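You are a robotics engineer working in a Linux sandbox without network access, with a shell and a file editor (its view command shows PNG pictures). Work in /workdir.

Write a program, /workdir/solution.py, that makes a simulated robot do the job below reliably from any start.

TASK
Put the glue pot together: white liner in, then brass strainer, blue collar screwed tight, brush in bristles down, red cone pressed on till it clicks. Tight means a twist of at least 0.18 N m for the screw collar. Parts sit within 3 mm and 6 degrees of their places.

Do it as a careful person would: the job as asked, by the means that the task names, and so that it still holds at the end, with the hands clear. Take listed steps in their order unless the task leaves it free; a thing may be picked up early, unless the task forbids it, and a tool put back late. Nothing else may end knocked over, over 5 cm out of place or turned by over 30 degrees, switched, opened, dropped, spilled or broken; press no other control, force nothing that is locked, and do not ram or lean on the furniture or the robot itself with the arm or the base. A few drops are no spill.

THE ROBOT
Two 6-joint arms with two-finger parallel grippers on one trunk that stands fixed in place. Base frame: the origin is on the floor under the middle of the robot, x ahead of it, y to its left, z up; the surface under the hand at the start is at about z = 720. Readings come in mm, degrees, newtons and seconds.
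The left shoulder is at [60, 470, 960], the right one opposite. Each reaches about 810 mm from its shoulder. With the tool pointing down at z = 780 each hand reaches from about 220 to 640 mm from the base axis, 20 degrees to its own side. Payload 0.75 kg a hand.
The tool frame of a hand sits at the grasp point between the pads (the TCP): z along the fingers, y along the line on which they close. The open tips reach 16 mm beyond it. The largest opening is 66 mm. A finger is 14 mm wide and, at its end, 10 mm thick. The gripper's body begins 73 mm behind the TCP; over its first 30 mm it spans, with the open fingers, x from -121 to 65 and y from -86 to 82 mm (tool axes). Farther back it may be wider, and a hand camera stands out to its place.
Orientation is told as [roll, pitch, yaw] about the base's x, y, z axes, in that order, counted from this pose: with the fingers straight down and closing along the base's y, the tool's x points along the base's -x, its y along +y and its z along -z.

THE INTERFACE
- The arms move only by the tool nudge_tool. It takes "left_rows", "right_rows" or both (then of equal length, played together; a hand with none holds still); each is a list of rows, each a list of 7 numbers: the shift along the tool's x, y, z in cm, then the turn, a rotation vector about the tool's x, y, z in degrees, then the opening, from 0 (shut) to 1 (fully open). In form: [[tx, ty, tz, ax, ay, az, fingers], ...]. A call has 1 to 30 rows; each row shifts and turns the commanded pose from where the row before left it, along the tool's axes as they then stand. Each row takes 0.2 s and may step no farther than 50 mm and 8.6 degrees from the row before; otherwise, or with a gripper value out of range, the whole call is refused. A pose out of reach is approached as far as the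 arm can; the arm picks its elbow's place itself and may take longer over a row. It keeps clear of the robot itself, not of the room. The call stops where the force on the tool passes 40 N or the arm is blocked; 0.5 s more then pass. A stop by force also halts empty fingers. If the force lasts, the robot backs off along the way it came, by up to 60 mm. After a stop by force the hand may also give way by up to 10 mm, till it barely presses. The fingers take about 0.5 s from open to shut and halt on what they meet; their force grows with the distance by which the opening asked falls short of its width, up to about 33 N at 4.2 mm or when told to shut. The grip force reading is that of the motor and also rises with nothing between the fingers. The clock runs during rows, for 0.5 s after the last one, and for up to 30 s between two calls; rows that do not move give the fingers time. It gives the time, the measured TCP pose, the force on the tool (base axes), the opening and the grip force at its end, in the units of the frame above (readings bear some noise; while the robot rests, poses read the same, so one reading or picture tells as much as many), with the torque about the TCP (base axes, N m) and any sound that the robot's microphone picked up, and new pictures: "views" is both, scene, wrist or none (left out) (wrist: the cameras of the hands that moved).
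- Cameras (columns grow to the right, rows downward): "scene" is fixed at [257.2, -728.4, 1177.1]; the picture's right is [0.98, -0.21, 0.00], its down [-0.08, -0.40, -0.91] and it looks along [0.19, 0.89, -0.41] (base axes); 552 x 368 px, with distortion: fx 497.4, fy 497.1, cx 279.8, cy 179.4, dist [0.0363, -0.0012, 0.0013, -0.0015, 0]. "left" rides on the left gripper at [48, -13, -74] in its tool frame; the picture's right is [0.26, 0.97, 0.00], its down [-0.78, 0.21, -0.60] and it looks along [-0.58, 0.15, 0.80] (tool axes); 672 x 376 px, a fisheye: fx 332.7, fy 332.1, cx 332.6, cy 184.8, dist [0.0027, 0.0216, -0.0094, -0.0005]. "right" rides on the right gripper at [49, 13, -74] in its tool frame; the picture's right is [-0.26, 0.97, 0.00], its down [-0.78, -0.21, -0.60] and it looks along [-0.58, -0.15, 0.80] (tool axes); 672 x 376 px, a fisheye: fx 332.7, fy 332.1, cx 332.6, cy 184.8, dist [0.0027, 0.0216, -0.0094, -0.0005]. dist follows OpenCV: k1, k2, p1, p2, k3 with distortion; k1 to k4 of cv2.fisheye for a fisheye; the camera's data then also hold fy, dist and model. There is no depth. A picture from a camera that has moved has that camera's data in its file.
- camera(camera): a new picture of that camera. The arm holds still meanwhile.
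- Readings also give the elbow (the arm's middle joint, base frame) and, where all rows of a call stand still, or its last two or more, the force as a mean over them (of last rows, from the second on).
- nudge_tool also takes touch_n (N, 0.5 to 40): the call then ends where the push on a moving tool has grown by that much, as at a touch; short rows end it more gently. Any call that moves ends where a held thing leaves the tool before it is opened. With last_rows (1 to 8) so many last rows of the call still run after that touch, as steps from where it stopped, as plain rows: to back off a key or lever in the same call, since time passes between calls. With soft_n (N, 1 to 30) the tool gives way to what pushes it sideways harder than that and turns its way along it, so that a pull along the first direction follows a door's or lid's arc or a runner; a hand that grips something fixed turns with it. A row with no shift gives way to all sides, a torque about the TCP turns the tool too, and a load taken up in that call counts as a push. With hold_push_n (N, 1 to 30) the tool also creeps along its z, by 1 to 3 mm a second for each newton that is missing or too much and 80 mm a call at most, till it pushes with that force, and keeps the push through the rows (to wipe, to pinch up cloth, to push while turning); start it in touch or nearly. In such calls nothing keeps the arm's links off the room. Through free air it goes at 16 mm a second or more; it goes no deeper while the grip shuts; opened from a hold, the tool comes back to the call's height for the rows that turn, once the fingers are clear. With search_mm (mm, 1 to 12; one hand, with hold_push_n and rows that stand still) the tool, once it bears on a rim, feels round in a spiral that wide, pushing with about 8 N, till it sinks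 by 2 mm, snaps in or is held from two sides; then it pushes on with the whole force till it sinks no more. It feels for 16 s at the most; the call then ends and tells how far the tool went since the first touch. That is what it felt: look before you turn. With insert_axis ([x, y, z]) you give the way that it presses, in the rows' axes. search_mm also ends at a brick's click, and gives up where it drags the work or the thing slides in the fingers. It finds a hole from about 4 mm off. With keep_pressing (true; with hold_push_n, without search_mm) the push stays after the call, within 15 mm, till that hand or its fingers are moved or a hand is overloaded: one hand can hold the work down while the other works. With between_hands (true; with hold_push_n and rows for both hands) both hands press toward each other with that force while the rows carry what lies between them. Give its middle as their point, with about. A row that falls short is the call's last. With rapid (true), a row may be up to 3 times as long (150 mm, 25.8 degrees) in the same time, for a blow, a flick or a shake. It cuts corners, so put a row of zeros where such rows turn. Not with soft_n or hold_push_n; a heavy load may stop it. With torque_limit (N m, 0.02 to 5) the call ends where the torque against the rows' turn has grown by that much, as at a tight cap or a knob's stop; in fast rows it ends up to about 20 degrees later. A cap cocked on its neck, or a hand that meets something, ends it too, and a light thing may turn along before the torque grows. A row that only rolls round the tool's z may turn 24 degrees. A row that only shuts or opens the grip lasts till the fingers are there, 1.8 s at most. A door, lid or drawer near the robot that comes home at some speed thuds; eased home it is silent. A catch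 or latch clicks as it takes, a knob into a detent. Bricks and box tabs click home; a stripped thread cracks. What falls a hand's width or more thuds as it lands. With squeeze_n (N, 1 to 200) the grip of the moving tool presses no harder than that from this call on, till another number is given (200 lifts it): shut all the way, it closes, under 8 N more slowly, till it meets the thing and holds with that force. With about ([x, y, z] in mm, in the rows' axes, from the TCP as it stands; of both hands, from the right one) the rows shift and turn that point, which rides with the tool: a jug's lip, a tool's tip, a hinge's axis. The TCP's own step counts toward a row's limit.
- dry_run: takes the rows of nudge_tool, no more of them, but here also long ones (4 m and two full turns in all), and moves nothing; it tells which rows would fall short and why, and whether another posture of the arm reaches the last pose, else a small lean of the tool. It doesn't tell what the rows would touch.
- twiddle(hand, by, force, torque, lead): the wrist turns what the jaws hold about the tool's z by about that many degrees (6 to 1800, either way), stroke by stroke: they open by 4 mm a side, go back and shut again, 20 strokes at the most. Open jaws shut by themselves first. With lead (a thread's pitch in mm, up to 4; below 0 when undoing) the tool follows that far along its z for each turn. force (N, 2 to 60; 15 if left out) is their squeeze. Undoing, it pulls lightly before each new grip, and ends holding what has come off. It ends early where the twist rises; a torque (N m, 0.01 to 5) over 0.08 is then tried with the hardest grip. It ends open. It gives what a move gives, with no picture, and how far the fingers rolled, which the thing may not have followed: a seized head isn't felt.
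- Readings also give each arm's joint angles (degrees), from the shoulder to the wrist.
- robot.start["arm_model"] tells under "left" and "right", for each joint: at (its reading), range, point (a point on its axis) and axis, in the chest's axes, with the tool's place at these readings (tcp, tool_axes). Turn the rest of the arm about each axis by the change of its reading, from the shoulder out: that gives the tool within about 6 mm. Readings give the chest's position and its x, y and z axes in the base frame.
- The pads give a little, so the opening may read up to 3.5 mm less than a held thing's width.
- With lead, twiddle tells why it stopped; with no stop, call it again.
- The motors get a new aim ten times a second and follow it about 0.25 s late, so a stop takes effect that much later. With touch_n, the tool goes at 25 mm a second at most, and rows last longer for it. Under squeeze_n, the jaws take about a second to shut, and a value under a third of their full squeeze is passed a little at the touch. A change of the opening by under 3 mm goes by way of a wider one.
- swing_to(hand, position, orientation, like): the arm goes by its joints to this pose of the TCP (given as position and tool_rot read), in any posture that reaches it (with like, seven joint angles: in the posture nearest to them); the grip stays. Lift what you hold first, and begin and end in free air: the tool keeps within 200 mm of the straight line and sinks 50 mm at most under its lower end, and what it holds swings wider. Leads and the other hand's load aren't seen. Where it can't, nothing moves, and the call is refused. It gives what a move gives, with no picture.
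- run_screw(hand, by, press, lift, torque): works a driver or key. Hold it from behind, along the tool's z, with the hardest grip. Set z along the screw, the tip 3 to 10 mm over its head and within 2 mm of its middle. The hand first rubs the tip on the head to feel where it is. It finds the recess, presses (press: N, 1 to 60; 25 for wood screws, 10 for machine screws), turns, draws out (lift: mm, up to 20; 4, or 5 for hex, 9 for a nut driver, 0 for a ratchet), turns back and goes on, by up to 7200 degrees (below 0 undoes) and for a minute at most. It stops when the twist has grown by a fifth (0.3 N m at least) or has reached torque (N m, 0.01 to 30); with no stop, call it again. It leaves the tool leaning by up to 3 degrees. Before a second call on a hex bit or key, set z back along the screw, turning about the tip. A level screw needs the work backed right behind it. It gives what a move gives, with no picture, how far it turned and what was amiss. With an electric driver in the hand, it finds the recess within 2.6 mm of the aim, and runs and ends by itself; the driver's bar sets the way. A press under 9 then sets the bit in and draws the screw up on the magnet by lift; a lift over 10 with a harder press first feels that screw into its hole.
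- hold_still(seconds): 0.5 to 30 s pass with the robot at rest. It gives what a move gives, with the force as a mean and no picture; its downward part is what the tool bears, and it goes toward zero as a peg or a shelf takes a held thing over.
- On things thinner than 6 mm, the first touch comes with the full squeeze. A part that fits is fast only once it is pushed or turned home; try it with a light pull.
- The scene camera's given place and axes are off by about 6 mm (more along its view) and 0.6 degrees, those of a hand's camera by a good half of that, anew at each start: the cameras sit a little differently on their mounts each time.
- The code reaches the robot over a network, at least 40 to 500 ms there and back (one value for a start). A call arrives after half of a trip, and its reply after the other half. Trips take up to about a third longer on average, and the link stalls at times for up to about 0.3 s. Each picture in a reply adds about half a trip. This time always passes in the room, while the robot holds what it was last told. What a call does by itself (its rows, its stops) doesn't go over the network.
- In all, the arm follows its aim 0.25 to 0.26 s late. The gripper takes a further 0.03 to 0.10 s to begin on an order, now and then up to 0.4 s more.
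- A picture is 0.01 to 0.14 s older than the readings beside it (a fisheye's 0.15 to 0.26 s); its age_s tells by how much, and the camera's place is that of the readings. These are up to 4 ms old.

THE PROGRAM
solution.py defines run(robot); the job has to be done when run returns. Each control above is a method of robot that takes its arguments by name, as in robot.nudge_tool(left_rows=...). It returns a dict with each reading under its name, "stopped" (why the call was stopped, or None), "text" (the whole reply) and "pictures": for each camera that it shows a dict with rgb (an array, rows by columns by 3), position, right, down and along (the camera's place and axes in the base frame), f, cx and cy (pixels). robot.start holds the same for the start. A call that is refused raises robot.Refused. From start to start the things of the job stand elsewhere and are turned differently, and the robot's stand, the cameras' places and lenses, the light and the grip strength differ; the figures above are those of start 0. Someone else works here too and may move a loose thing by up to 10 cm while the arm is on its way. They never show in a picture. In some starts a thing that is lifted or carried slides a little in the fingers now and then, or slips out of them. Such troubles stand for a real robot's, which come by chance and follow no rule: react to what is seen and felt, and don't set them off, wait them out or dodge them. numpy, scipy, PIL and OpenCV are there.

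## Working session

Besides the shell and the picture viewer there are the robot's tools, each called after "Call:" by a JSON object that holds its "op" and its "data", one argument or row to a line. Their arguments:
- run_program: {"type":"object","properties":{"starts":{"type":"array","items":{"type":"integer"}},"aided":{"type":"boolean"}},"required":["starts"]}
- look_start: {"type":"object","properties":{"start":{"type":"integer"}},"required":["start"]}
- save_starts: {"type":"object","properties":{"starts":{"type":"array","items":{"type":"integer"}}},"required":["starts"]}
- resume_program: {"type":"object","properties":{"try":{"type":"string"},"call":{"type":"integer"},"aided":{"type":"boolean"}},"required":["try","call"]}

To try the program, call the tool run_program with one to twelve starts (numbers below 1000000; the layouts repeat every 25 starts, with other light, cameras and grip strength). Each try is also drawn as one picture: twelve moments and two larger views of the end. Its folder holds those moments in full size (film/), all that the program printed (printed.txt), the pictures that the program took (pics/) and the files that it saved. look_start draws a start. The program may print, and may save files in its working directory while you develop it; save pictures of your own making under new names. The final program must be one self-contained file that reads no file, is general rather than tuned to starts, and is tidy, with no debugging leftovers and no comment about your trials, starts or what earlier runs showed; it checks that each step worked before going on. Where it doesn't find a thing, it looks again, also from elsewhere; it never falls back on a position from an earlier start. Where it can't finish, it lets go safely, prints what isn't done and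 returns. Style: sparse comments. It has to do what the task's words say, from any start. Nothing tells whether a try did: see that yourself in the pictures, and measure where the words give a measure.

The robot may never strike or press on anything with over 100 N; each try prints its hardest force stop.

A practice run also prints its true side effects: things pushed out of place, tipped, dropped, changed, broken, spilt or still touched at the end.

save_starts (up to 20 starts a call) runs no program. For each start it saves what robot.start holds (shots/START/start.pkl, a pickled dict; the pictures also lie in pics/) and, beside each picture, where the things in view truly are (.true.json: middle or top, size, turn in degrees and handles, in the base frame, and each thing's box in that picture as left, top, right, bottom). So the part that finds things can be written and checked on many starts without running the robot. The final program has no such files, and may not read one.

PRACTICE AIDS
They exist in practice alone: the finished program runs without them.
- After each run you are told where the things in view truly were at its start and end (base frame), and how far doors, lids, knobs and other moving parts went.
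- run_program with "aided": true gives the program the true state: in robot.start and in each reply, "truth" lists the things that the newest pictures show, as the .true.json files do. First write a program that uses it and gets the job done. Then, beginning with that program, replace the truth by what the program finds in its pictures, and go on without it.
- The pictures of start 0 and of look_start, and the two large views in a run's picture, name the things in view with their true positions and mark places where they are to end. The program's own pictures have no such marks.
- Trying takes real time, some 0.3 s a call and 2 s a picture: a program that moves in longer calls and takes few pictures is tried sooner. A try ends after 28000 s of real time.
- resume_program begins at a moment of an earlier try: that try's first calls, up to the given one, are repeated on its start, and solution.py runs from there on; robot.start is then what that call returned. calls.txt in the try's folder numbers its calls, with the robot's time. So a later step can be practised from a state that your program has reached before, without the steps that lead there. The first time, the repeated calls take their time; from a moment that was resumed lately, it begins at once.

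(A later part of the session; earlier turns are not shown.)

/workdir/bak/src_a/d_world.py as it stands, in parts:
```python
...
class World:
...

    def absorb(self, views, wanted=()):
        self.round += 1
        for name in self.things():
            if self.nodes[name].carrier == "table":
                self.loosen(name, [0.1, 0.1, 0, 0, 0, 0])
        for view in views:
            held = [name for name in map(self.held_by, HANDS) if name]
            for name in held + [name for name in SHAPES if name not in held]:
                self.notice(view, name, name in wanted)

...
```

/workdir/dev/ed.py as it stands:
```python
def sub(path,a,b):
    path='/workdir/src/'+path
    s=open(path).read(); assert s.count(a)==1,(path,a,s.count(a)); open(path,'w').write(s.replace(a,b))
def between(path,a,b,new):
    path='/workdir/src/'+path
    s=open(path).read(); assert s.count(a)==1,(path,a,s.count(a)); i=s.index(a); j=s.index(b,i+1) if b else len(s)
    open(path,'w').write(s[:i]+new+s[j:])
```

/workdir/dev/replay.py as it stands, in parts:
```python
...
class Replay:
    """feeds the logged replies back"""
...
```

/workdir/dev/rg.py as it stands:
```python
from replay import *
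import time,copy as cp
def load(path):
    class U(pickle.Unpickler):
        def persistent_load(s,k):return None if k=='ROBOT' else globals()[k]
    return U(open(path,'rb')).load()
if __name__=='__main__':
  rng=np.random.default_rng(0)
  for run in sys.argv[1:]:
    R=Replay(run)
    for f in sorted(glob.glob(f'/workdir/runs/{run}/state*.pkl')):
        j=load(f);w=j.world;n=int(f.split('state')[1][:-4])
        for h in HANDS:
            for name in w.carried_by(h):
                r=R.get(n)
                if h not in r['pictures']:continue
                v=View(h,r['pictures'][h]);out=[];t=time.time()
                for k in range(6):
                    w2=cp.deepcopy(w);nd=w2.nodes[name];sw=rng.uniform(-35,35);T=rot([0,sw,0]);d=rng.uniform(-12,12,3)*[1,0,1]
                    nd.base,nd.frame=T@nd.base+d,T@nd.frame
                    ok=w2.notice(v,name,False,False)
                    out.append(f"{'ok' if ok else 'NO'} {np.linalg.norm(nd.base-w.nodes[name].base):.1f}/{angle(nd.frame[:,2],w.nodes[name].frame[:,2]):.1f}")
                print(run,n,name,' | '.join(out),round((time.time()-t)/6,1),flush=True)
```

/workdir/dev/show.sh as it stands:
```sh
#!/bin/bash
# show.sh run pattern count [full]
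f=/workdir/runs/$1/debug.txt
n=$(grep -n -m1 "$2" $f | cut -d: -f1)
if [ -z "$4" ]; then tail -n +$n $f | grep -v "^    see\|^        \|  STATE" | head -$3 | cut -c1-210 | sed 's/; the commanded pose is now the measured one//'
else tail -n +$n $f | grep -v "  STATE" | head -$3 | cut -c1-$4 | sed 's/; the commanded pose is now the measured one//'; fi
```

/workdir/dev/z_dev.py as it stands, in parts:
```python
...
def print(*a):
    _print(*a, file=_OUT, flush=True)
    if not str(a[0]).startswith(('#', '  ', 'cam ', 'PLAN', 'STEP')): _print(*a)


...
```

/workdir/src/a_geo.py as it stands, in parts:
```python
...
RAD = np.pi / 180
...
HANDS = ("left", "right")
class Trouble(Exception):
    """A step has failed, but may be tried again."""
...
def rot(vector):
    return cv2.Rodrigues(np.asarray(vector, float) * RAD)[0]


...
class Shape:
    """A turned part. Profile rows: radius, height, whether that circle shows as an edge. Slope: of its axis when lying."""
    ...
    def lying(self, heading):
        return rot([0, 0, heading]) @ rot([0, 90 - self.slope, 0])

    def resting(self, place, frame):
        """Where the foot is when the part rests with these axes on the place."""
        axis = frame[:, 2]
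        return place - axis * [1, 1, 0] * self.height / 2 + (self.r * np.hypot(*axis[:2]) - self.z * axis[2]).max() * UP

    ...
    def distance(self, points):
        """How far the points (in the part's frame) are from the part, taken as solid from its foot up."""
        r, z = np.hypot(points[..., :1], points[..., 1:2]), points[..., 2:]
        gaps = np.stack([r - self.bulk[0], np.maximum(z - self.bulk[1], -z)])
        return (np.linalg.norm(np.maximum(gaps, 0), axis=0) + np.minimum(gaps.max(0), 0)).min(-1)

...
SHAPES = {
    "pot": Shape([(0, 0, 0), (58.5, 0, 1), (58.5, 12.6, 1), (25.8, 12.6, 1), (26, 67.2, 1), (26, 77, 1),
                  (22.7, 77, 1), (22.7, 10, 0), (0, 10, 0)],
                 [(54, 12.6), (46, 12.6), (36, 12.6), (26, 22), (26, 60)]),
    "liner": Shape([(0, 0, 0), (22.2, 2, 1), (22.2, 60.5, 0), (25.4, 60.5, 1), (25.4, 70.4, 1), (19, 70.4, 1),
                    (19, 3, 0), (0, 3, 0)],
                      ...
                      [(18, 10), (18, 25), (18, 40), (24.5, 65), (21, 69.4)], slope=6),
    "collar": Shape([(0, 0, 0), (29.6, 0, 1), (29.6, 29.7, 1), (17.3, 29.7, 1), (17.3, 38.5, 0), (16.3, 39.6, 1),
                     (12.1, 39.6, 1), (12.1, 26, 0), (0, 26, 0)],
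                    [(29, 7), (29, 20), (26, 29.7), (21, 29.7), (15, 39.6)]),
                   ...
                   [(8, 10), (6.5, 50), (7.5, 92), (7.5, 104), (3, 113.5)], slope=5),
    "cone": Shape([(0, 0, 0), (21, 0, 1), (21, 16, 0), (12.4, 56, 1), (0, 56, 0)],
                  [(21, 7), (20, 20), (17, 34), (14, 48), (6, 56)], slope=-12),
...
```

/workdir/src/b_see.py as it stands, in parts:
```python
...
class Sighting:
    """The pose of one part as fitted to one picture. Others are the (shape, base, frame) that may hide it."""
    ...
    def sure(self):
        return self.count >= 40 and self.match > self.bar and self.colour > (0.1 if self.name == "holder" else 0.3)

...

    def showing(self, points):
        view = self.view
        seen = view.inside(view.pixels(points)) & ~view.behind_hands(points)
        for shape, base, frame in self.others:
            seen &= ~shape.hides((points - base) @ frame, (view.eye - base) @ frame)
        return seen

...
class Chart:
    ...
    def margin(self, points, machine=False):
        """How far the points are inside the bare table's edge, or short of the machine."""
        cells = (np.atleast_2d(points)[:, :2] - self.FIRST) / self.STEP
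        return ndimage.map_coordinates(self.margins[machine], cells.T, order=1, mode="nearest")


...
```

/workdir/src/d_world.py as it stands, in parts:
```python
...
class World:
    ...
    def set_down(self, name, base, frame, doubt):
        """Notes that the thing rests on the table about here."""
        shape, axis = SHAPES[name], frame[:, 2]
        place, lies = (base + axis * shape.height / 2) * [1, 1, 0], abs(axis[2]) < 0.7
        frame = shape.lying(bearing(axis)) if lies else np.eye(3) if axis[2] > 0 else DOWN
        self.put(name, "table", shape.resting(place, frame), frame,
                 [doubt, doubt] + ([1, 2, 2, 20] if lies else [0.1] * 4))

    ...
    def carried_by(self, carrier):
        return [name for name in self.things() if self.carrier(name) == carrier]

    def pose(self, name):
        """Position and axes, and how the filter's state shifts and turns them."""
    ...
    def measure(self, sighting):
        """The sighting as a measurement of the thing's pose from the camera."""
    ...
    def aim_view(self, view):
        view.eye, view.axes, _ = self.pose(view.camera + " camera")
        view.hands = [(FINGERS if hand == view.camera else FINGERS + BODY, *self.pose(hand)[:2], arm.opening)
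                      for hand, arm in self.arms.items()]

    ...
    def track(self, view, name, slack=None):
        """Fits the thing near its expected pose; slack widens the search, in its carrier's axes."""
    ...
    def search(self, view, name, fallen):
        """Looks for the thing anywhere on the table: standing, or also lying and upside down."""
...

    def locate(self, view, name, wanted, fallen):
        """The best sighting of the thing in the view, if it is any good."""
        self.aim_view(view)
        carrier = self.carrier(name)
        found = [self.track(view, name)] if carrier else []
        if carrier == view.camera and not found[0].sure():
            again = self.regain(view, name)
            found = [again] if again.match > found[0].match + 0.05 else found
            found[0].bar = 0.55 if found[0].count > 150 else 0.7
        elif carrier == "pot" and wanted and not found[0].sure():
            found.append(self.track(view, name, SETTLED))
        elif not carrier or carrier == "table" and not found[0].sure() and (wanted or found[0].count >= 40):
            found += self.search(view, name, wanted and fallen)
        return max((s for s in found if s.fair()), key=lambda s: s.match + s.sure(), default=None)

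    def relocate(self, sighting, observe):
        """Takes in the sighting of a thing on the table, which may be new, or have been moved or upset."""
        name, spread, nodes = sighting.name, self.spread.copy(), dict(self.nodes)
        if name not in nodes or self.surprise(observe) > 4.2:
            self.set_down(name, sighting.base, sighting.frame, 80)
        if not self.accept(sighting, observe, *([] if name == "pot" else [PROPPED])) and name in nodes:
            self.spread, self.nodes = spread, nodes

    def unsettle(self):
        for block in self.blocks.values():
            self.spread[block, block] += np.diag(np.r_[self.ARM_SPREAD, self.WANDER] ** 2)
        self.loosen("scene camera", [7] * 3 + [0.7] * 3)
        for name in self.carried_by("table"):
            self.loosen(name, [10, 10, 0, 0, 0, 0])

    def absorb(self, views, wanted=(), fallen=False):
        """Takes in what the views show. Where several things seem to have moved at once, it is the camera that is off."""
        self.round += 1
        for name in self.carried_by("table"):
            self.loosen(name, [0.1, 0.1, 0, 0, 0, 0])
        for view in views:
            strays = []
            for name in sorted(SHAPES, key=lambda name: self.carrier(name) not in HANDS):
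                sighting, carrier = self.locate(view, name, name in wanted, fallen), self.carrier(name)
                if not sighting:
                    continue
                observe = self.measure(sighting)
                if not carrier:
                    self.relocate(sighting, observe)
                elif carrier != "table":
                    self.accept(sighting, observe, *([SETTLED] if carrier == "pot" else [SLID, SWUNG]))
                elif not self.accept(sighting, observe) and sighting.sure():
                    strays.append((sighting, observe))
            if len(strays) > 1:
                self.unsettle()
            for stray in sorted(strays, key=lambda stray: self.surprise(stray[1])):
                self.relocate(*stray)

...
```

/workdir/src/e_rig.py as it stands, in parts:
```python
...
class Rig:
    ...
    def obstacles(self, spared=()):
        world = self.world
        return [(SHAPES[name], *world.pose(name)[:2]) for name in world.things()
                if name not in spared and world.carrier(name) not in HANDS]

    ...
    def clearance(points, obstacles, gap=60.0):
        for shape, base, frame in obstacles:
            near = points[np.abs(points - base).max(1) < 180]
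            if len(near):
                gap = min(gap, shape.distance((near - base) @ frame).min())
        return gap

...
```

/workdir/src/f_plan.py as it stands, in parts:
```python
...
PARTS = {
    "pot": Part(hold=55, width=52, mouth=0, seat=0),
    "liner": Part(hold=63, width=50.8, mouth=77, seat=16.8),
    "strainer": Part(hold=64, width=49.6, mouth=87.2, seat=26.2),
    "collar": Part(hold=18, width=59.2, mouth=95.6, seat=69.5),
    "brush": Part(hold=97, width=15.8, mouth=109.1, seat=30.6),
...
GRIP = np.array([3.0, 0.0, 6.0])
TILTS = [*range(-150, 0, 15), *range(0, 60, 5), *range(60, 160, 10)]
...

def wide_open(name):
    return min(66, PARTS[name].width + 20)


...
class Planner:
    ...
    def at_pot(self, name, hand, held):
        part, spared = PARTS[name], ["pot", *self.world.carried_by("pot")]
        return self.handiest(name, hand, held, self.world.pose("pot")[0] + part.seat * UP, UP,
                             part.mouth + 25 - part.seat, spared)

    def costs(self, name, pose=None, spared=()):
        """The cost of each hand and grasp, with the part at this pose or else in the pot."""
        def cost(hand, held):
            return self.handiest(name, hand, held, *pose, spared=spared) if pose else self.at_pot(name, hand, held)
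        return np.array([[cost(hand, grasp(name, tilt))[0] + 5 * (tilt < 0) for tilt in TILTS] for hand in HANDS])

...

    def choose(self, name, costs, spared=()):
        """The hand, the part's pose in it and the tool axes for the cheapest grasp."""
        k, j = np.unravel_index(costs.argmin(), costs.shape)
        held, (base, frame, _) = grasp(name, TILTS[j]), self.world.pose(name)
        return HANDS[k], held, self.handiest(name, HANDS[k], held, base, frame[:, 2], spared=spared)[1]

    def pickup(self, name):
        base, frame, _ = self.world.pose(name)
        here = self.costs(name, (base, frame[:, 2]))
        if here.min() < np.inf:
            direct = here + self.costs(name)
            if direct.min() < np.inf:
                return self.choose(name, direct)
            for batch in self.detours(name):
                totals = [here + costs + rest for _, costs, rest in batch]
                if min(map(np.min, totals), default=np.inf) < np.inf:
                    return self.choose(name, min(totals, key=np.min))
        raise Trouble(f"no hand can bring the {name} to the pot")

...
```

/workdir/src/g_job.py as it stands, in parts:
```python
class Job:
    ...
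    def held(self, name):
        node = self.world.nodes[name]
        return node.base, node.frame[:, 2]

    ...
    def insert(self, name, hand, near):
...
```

```bash
cd /workdir/dev && python - <<'E'
from dr import *
R=Replay('025_start2');ns=[n for n in range(138,150) if 'right' in R.L[n][2]['pictures']];print(ns)
cv2.imwrite('/tmp/o.png',np.hstack([R.get(n)['pictures']['right']['rgb'][:,:,::-1] for n in ns[1:3]]))
E
./show.sh 025_start2 "^PLAN strainer left tilt -30" 120 400 | sed -E 's/ [lrs]:(bru|hol|con|col)\([^)]*\)//g; s/pot.\[.*\| str/str/' | grep -v "miss" | sed -n 14,62p | cut -c1-190
```

```text
[139, 142, 144, 147]
#77 t247.5 nudge l n6  p[486.6 289.1 769.9] F[ 5.6 -1.8 -8.2] Tz-0.02 op46.7/29.0 
    see #78 l:str(228,0.86,1.3) l:pot(136,0.89,2.0)
        str*[533.9 243.6 755.5][-44.1  35.7] in[-27.3  -0.5  60.1][ 28.2   0.6 -49.8] T[-1.1 -0.3  1.9]t83y57
STEP insert strainer left
#79 t254.1 nudge l n30  p[534.6 275.8 947.1] F[-5.7  4.3  2.3] Tz-0.15 op46.7/29.0 ["left hand out of reach, approached as far as the arm can: row 18 (row 18: the arm can't take that pose fr
With the strainer: out of reach.
STEP insert strainer left
#80 t260.7 nudge l n28  p[403.5  91.2 903.8] F[ 1.8 -3.1  3.1] Tz0.06 op46.7/29.0 
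    see #81 l:str(228,0.86,0.8) l:pot(25,1.00,0.9) r:pot(152,0.80,0.8) r:lin(67,0.90,0.9)
        str*[409.9  93.6 836.8][-0.4  0.2] in[-27.4  -0.2  60.1][ 28.4   0.3 -49.8] pot[  3.7  -2.1 117.4] T[-1.7 -0.7  0.5]t0y4
#82 t265.4 nudge l n9  p[402.   94.1 881.3] F[ 1.8 -2.2  4. ] Tz0.06 op46.7/28.9 
#83 t268.0 nudge l n9  p[399.5  93.7 880.3] F[ 1.5 -2.7  3.1] Tz0.06 op46.7/28.9 
    see #84 l:str(228,0.89,0.5) l:pot(34,1.00,0.8) r:str(64,0.70,2.4) r:pot(152,0.79,0.9) r:lin(52,0.84,0.6)
        str*[404.3  96.  812.8][0.7 0.3] in[-27.8  -0.5  60. ][ 28.8   0.6 -49.6] pot[-1.9  0.4 93.4] T[-0.7 -0.2  0.5]t1y4
#85 t272.6 nudge l n9  p[400.8  94.2 880.7] F[ 1.5 -2.9  2.8] Tz0.07 op46.7/28.5 
    see #86 l:str(228,0.89,0.7) l:pot(36,1.00,1.0) r:str(63,0.75,1.8) r:pot(152,0.79,0.8) r:lin(53,0.83,0.8)
        str*[405.8  96.5 813.2][0.4 0.1] in[-28.   -0.6  59.9][ 28.9   0.6 -49.5] pot[-0.3  0.9 93.8] T[-1.   0.4  1.1]t0y4
    seating strainer [67.6  0.8  0.3]
#87 t280.9 nudge l n28 hold_p=5 p[400.7  93.  825.1] F[-0.5 -0.2  7.9] Tz0.03 op46.7/28.9 
    seating strainer [12.3  0.5  0.1]
#88 t283.7 nudge l n10 hold_p=6 p[400.7  93.  825.1] F[-0.1 -1.2  8.6] Tz0.08 op46.7/29.1 
    seating strainer [12.3  0.5  0.1]
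#89 t300.6 nudge l n10 hold_p=7 search=6 p[397.6  92.3 825.1] F[-1.2  6.2 10.6] Tz0.03 op46.7/29.5 ['the left tool went since the first touch: [-2.9, -0.5, 0.1]']
    seating strainer [12.4  3.2  0.8]
#90 t317.6 nudge l n10 hold_p=7 search=6 p[397.5  91.5 825.3] F[ 6.5 -3.9 12.3] Tz0.1 op47.1/29.5 ['the left tool went since the first touch: [0.0, -0.9, 0.1]']
    seating strainer [12.7  3.6  0.9]
#91 t334.5 nudge l n10 hold_p=7 search=6 p[396.8  86.6 825. ] F[ 3.3  5.  10.7] Tz0.11 op47.1/28.9 ['the left tool went since the first touch: [-0.6, -4.8, -0.1]']
    see #92 l:str(230,0.87,1.7) r:str(27,0.70,1.4) r:pot(162,0.83,4.4) r:lin(34,0.81,2.5)
        str*[403.4  89.8 758.1][-0.5 -0.7] in[-27.8  -0.5  59.9][ 28.9   0.6 -49.5] pot[-2.5 -5.6 38.7] T[-1.1  0.7  1.2]t2y2
    seating strainer [12.5  7.   1. ]
#93 t340.6 nudge l n15  p[393.5  89.  871.9] F[ 4.5 -3.9 -9.9] Tz-0.09 op47.1/29.0 
With the strainer: the strainer does not go in.
#94 t342.2 nudge l n4  p[391.4  90.6 899.7] F[-0.3  0.5 -5.7] Tz-0.07 op47.1/28.7 
STEP insert strainer left
#95 t344.2 nudge l n6  p[399.   90.1 906.5] F[ 1.9 -3.1  2.2] Tz0.08 op47.1/28.7 
    see #96 l:str(231,0.91,2.1) r:str(69,0.71,1.6) r:pot(161,0.80,5.3) r:lin(64,0.95,4.9)
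        str*[406.8  93.4 838.8][-1.6 -0.7] in[-26.1   0.4  61.2][ 27.2  -0.2 -50.4] pot[  1.3  -1.8 119.6] T[-0.8 -0.   0.5]t2y4
#97 t348.6 nudge l n9  p[401.2  92.4 880. ] F[ 0.3 -1.7  2.4] Tz0.07 op47.1/29.0 
#98 t351.2 nudge l n9  p[399.3  93.2 881. ] F[-0.7  1.5  1.5] Tz0.01 op47.1/28.7 
    see #99 l:str(230,0.90,1.2) r:str(66,0.74,1.4) r:pot(152,0.81,4.5) r:lin(48,0.86,0.7)
        str*[404.8  95.8 813.5][ 0.3 -0.1] in[-25.9   0.4  61.2][ 27.2  -0.1 -50.5] pot[-0.4  0.7 94.3] T[-0.9  0.2  0.8]t1y4
    seating strainer [68.1  0.6  0.2]
#100 t359.3 nudge l n28 hold_p=5 p[399.3  92.3 874.5] F[-0.1 -1.7  6.1] Tz-0.03 op47.1/28.8 
    seating strainer [61.9  0.7  0.4]
#101 t365.3 nudge l n26 hold_p=6 p[399.4  92.3 874.4] F[-1.8  1.1  9.1] Tz0.09 op47.1/28.7 
    seating strainer [61.8  0.6  0.4]
#102 t382.2 nudge l n26 hold_p=7 search=7 p[391.9  86.9 869.1] F[  2.5 -11.9  12.4] Tz-0.01 op47.1/28.3 ['the left tool went since the first touch: [-7.8, -5.5, -5.3]']
    seating strainer [56.5  9.7  1.4]
#103 t387.8 nudge l n24 hold_p=7 p[391.6  87.2 869.3] F[ 0.8 -7.1  9.4] Tz-0.05 op47.1/29.6 
```

View /tmp/o.png

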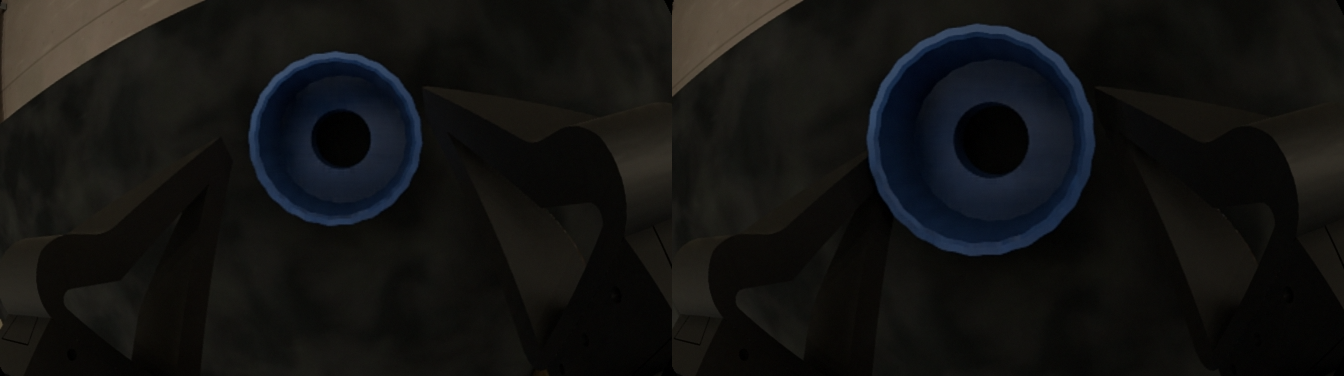

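```bash
cd /workdir/dev && cat > /tmp/e.py <<'E'
import sys;sys.path.insert(0,'/workdir/dev')
from ed import *
sub('a_geo.py','''    "collar": Shape([(0, 0, 0), (29.6, 0, 1), (29.6, 29.7, 1), (17.3, 29.7, 1), (17.3, 38.5, 0), (16.3, 39.6, 1),
                     (12.1, 39.6, 1), (12.1, 26, 0), (0, 26, 0)],''','''    "collar": Shape([(0, 25, 0), (12.1, 25, 1), (26.6, 25, 0), (26.6, 0, 1), (29.6, 0, 1), (29.6, 29.7, 1),
                     (17.3, 29.7, 1), (17.3, 38.5, 0), (16.3, 39.6, 1), (12.1, 39.6, 1), (12.1, 26, 0), (0, 26, 0)],''')
sub('a_geo.py','''Shape([(0, 0, 0), (21, 0, 1), (21, 16, 0),''','''Shape([(0, 16, 0), (17.6, 16, 0), (17.6, 0, 1), (21, 0, 1), (21, 16, 0),''')
sub('b_see.py','''    def showing(self, points):''','''    def evidence(self):
        return self.count * (self.match - 0.5)

    def showing(self, points):''')
sub('d_world.py','def locate(self, view, name, wanted, fallen):','def locate(self, view, name, wanted):')
sub('d_world.py','found += self.search(view, name, wanted and fallen)','found += self.search(view, name, False)')
sub('d_world.py','def absorb(self, views, wanted=(), fallen=False):','def absorb(self, views, wanted=()):')
sub('d_world.py','self.locate(view, name, name in wanted, fallen)','self.locate(view, name, name in wanted)')
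sub('d_world.py','''    def unsettle(self):''','''    def seek(self, views, name):
        """Looks for a thing that may have fallen, and takes the pose that explains most of a picture."""
        found = []
        for view in views:
            self.aim_view(view)
            found += self.search(view, name, True) + ([self.track(view, name)] if name in self.nodes else [])
        best = max((s for s in found if s.sure()), key=Sighting.evidence, default=None)
        if best:
            self.relocate(best, self.measure(best))
        return bool(best)

    def unsettle(self):''')
between('f_plan.py','TILTS = ','def wide_open','''# A grasp is the angle between tool and part, and a share of the part's height if it is not held at the usual one.
GRASPS = [(tilt, None) for tilt in (*range(-150, 0, 15), *range(0, 60, 5), *range(60, 160, 10))]
SPARE_GRASPS = list(product((*range(-130, -40, 20), *range(50, 140, 20)), (0.2, 0.4, 0.6)))


def grasp(name, tilt, share):
    """Foot and axis of a part in the frame of a tool that holds it."""
    axis, height = -np.array([np.sin(tilt * RAD), 0, np.cos(tilt * RAD)]), SHAPES[name].height
    hold = share * height if share else min(PARTS[name].hold, height - 24 * (abs(tilt) > 110))
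    return GRIP - hold * axis, axis


''')
sub('f_plan.py','''        part, spared = PARTS[name], ["pot", *self.world.carried_by("pot")]
''','''        part, spared = PARTS[name], ["pot", *self.world.carried_by("pot")]
        if (GRIP - held[0]) @ held[1] < part.hold - 12:
            return np.inf, None
''')
sub('f_plan.py','def costs(self, name, pose=None, spared=()):','def costs(self, name, pose=None, spared=(), grasps=GRASPS):')
sub('f_plan.py','''        return np.array([[cost(hand, grasp(name, tilt))[0] + 5 * (tilt < 0) for tilt in TILTS] for hand in HANDS])''',
'''        return np.array([[cost(hand, grasp(name, tilt, share))[0] + 5 * (tilt < 0) for tilt, share in grasps]
                         for hand in HANDS])''')
sub('f_plan.py','def choose(self, name, costs, spared=()):','def choose(self, name, costs, spared=(), grasps=GRASPS):')
sub('f_plan.py','grasp(name, TILTS[j])','grasp(name, *grasps[j])')
sub('f_plan.py','''        raise Trouble(f"no hand can bring the {name} to the pot")''','''        spare = self.costs(name, (base, frame[:, 2]), grasps=SPARE_GRASPS)
        if spare.min() < np.inf:
            return self.choose(name, spare, grasps=SPARE_GRASPS)
        raise Trouble(f"no hand can bring the {name} to the pot")''')
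E
python /tmp/e.py; cat > mc.py <<'E'
# Monte Carlo: can a part that has fallen and rolled be picked up?
from rg import *
def cases(run,rng,count):
    for f in sorted(glob.glob(f'/workdir/runs/{run}/state*.pkl'),key=lambda f:int(f.split('state')[1][:-4])):
        j0=load(f);names=[n for h in HANDS for n in j0.world.carried_by(h)]
        if not names:continue
        name=names[0]
        for k in range(count):
            j=cp.deepcopy(j0);w=j.world;sh=SHAPES[name];ob=j.rig.obstacles([name]);a,b=w.pose(name)[0],w.pose('pot')[0];z=w.pose('table')[0][2]
            def gap(p,fr):
                base=sh.resting(p,fr);g=j.rig.clearance(sh.hull@fr.T+base,ob)
                return min(g,min(sh.distance((o[0].hull@o[2].T+o[1]-base)@fr).min() for o in ob),w.chart.margin(sh.hull@fr.T+base,True).min()+8)
            while True:
                p=a+rng.uniform(0,.7)*(b-a)+rng.normal(0,25,3);p[2]=z;hd=rng.uniform(0,360);fr=sh.lying(hd)
                if gap(p,fr)>0:break
            way=rot([0,0,hd+90])[:,0];d=rng.exponential(70);touch=False
            for s in np.arange(0,d,2):
                if gap(p+2*way,fr)<0.5:touch=True;break
                p=p+2*way
            if w.chart.margin(p)<0:continue
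            w.set_down(name,sh.resting(p,fr),fr,1)
            yield j,name,p,hd,touch
if __name__=='__main__':
  from collections import Counter
  C=Counter();rng=np.random.default_rng(1)
  for run in sys.argv[1:]:
    for j,name,p,hd,touch in cases(run,rng,6):
        w=j.world;P=j.planner;base,fr,_=w.pose(name);pose=(base,fr[:,2])
        if P.costs(name,pose).min()<np.inf:r='std'
        elif P.costs(name,pose,grasps=SPARE_GRASPS).min()<np.inf:r='spare'
        else:
            r='none'
            for n in w.carried_by('table'):
                if n!=name and min(P.costs(name,pose,[n],g).min() for g in(GRASPS,SPARE_GRASPS))<np.inf:r+=' '+(n if n in('pot','holder') else 'part')
            if r=='none':r+=' reach' if min(P.costs(name,pose,list(SHAPES),g).min() for g in(GRASPS,SPARE_GRASPS))==np.inf else ' many'
        C[name,r]+=1
  for k in sorted(C):print(k,C[k])
E
(OMP_NUM_THREADS=1 python mc.py 024_start10 024_start15 024_start17 024_start19 > /tmp/s1 2>&1 & OMP_NUM_THREADS=1 python mc.py 024_start21 024_start22 024_start23 023_start8 > /tmp/s2 2>&1; wait; paste /tmp/s1 /tmp/s2 | column -t -s $'\t')
```

```text
bash: column: command not found
```

```bash
cd /workdir; ls; ls src dev bak; wc -l src/*; cat /tmp/s1 /tmp/s2 | tail -80
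```

```text
__pycache__
bak
build.sh
dev
pics
runs
shots
solution.py
src
start0
bak:
sol_019.py
src_019
src_023
src_a

dev:
a.png
arm0.py
b.png
base.py
cal0.py
cal1.py
cal2.py
ch.py
dr.py
ed.py
fc.py
fc2.py
fc3.py
fing0.py
fing1.py
fing2.py
fingD.npy
fingM.npy
fingM2.npy
h1.py
h2.py
h3.py
h4.py
h5.py
h6.py
h7.py
h8.py
kin.py
lag.py
lib.py
m_left_0.png
m_left_1.png
m_left_2.png
m_right_0.png
m_right_1.png
m_right_2.png
m_scene_0.png
m_scene_1.png
m_scene_2.png
mc.py
mont.py
p0.py
p8.py
p9.py
poses0.pkl
poses1.pkl
replay.py
rg.py
rows.pkl
show.sh
sv.py
sv2.py
t1.py
top.py
tr.py
truth.py
vis0.py
w0.py
z_dev.py
z_drop.py
z_ramp.py
z_x1.py
z_x2.py

src:
a_geo.py
b_see.py
c_arm.py
d_world.py
e_rig.py
f_plan.py
g_job.py
  295 src/a_geo.py
  326 src/b_see.py
   59 src/c_arm.py
  294 src/d_world.py
  189 src/e_rig.py
  147 src/f_plan.py
  439 src/g_job.py
 1749 total
('brush', 'none many') 5
('brush', 'none part') 2
('brush', 'none reach') 4
('brush', 'spare') 4
('brush', 'std') 14
('collar', 'none many') 1
('collar', 'none part') 2
('collar', 'spare') 1
('collar', 'std') 19
('cone', 'none many') 1
('cone', 'none pot') 1
('cone', 'none reach') 4
('cone', 'std') 26
('liner', 'none pot') 3
('liner', 'none reach') 5
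('liner', 'spare') 2
('liner', 'std') 13
('strainer', 'none many') 2
('strainer', 'none reach') 1
('strainer', 'std') 19
('brush', 'none part') 1
('brush', 'none pot') 3
('brush', 'std') 26
('collar', 'none many') 1
('collar', 'none part') 1
('collar', 'none reach') 1
('collar', 'std') 19
('cone', 'none many') 3
('cone', 'none pot') 5
('cone', 'none reach') 4
('cone', 'spare') 1
('cone', 'std') 9
('liner', 'none pot') 2
('liner', 'none reach') 2
('liner', 'spare') 3
('liner', 'std') 17
('strainer', 'none part') 4
('strainer', 'none reach') 5
('strainer', 'spare') 2
('strainer', 'std') 9
```

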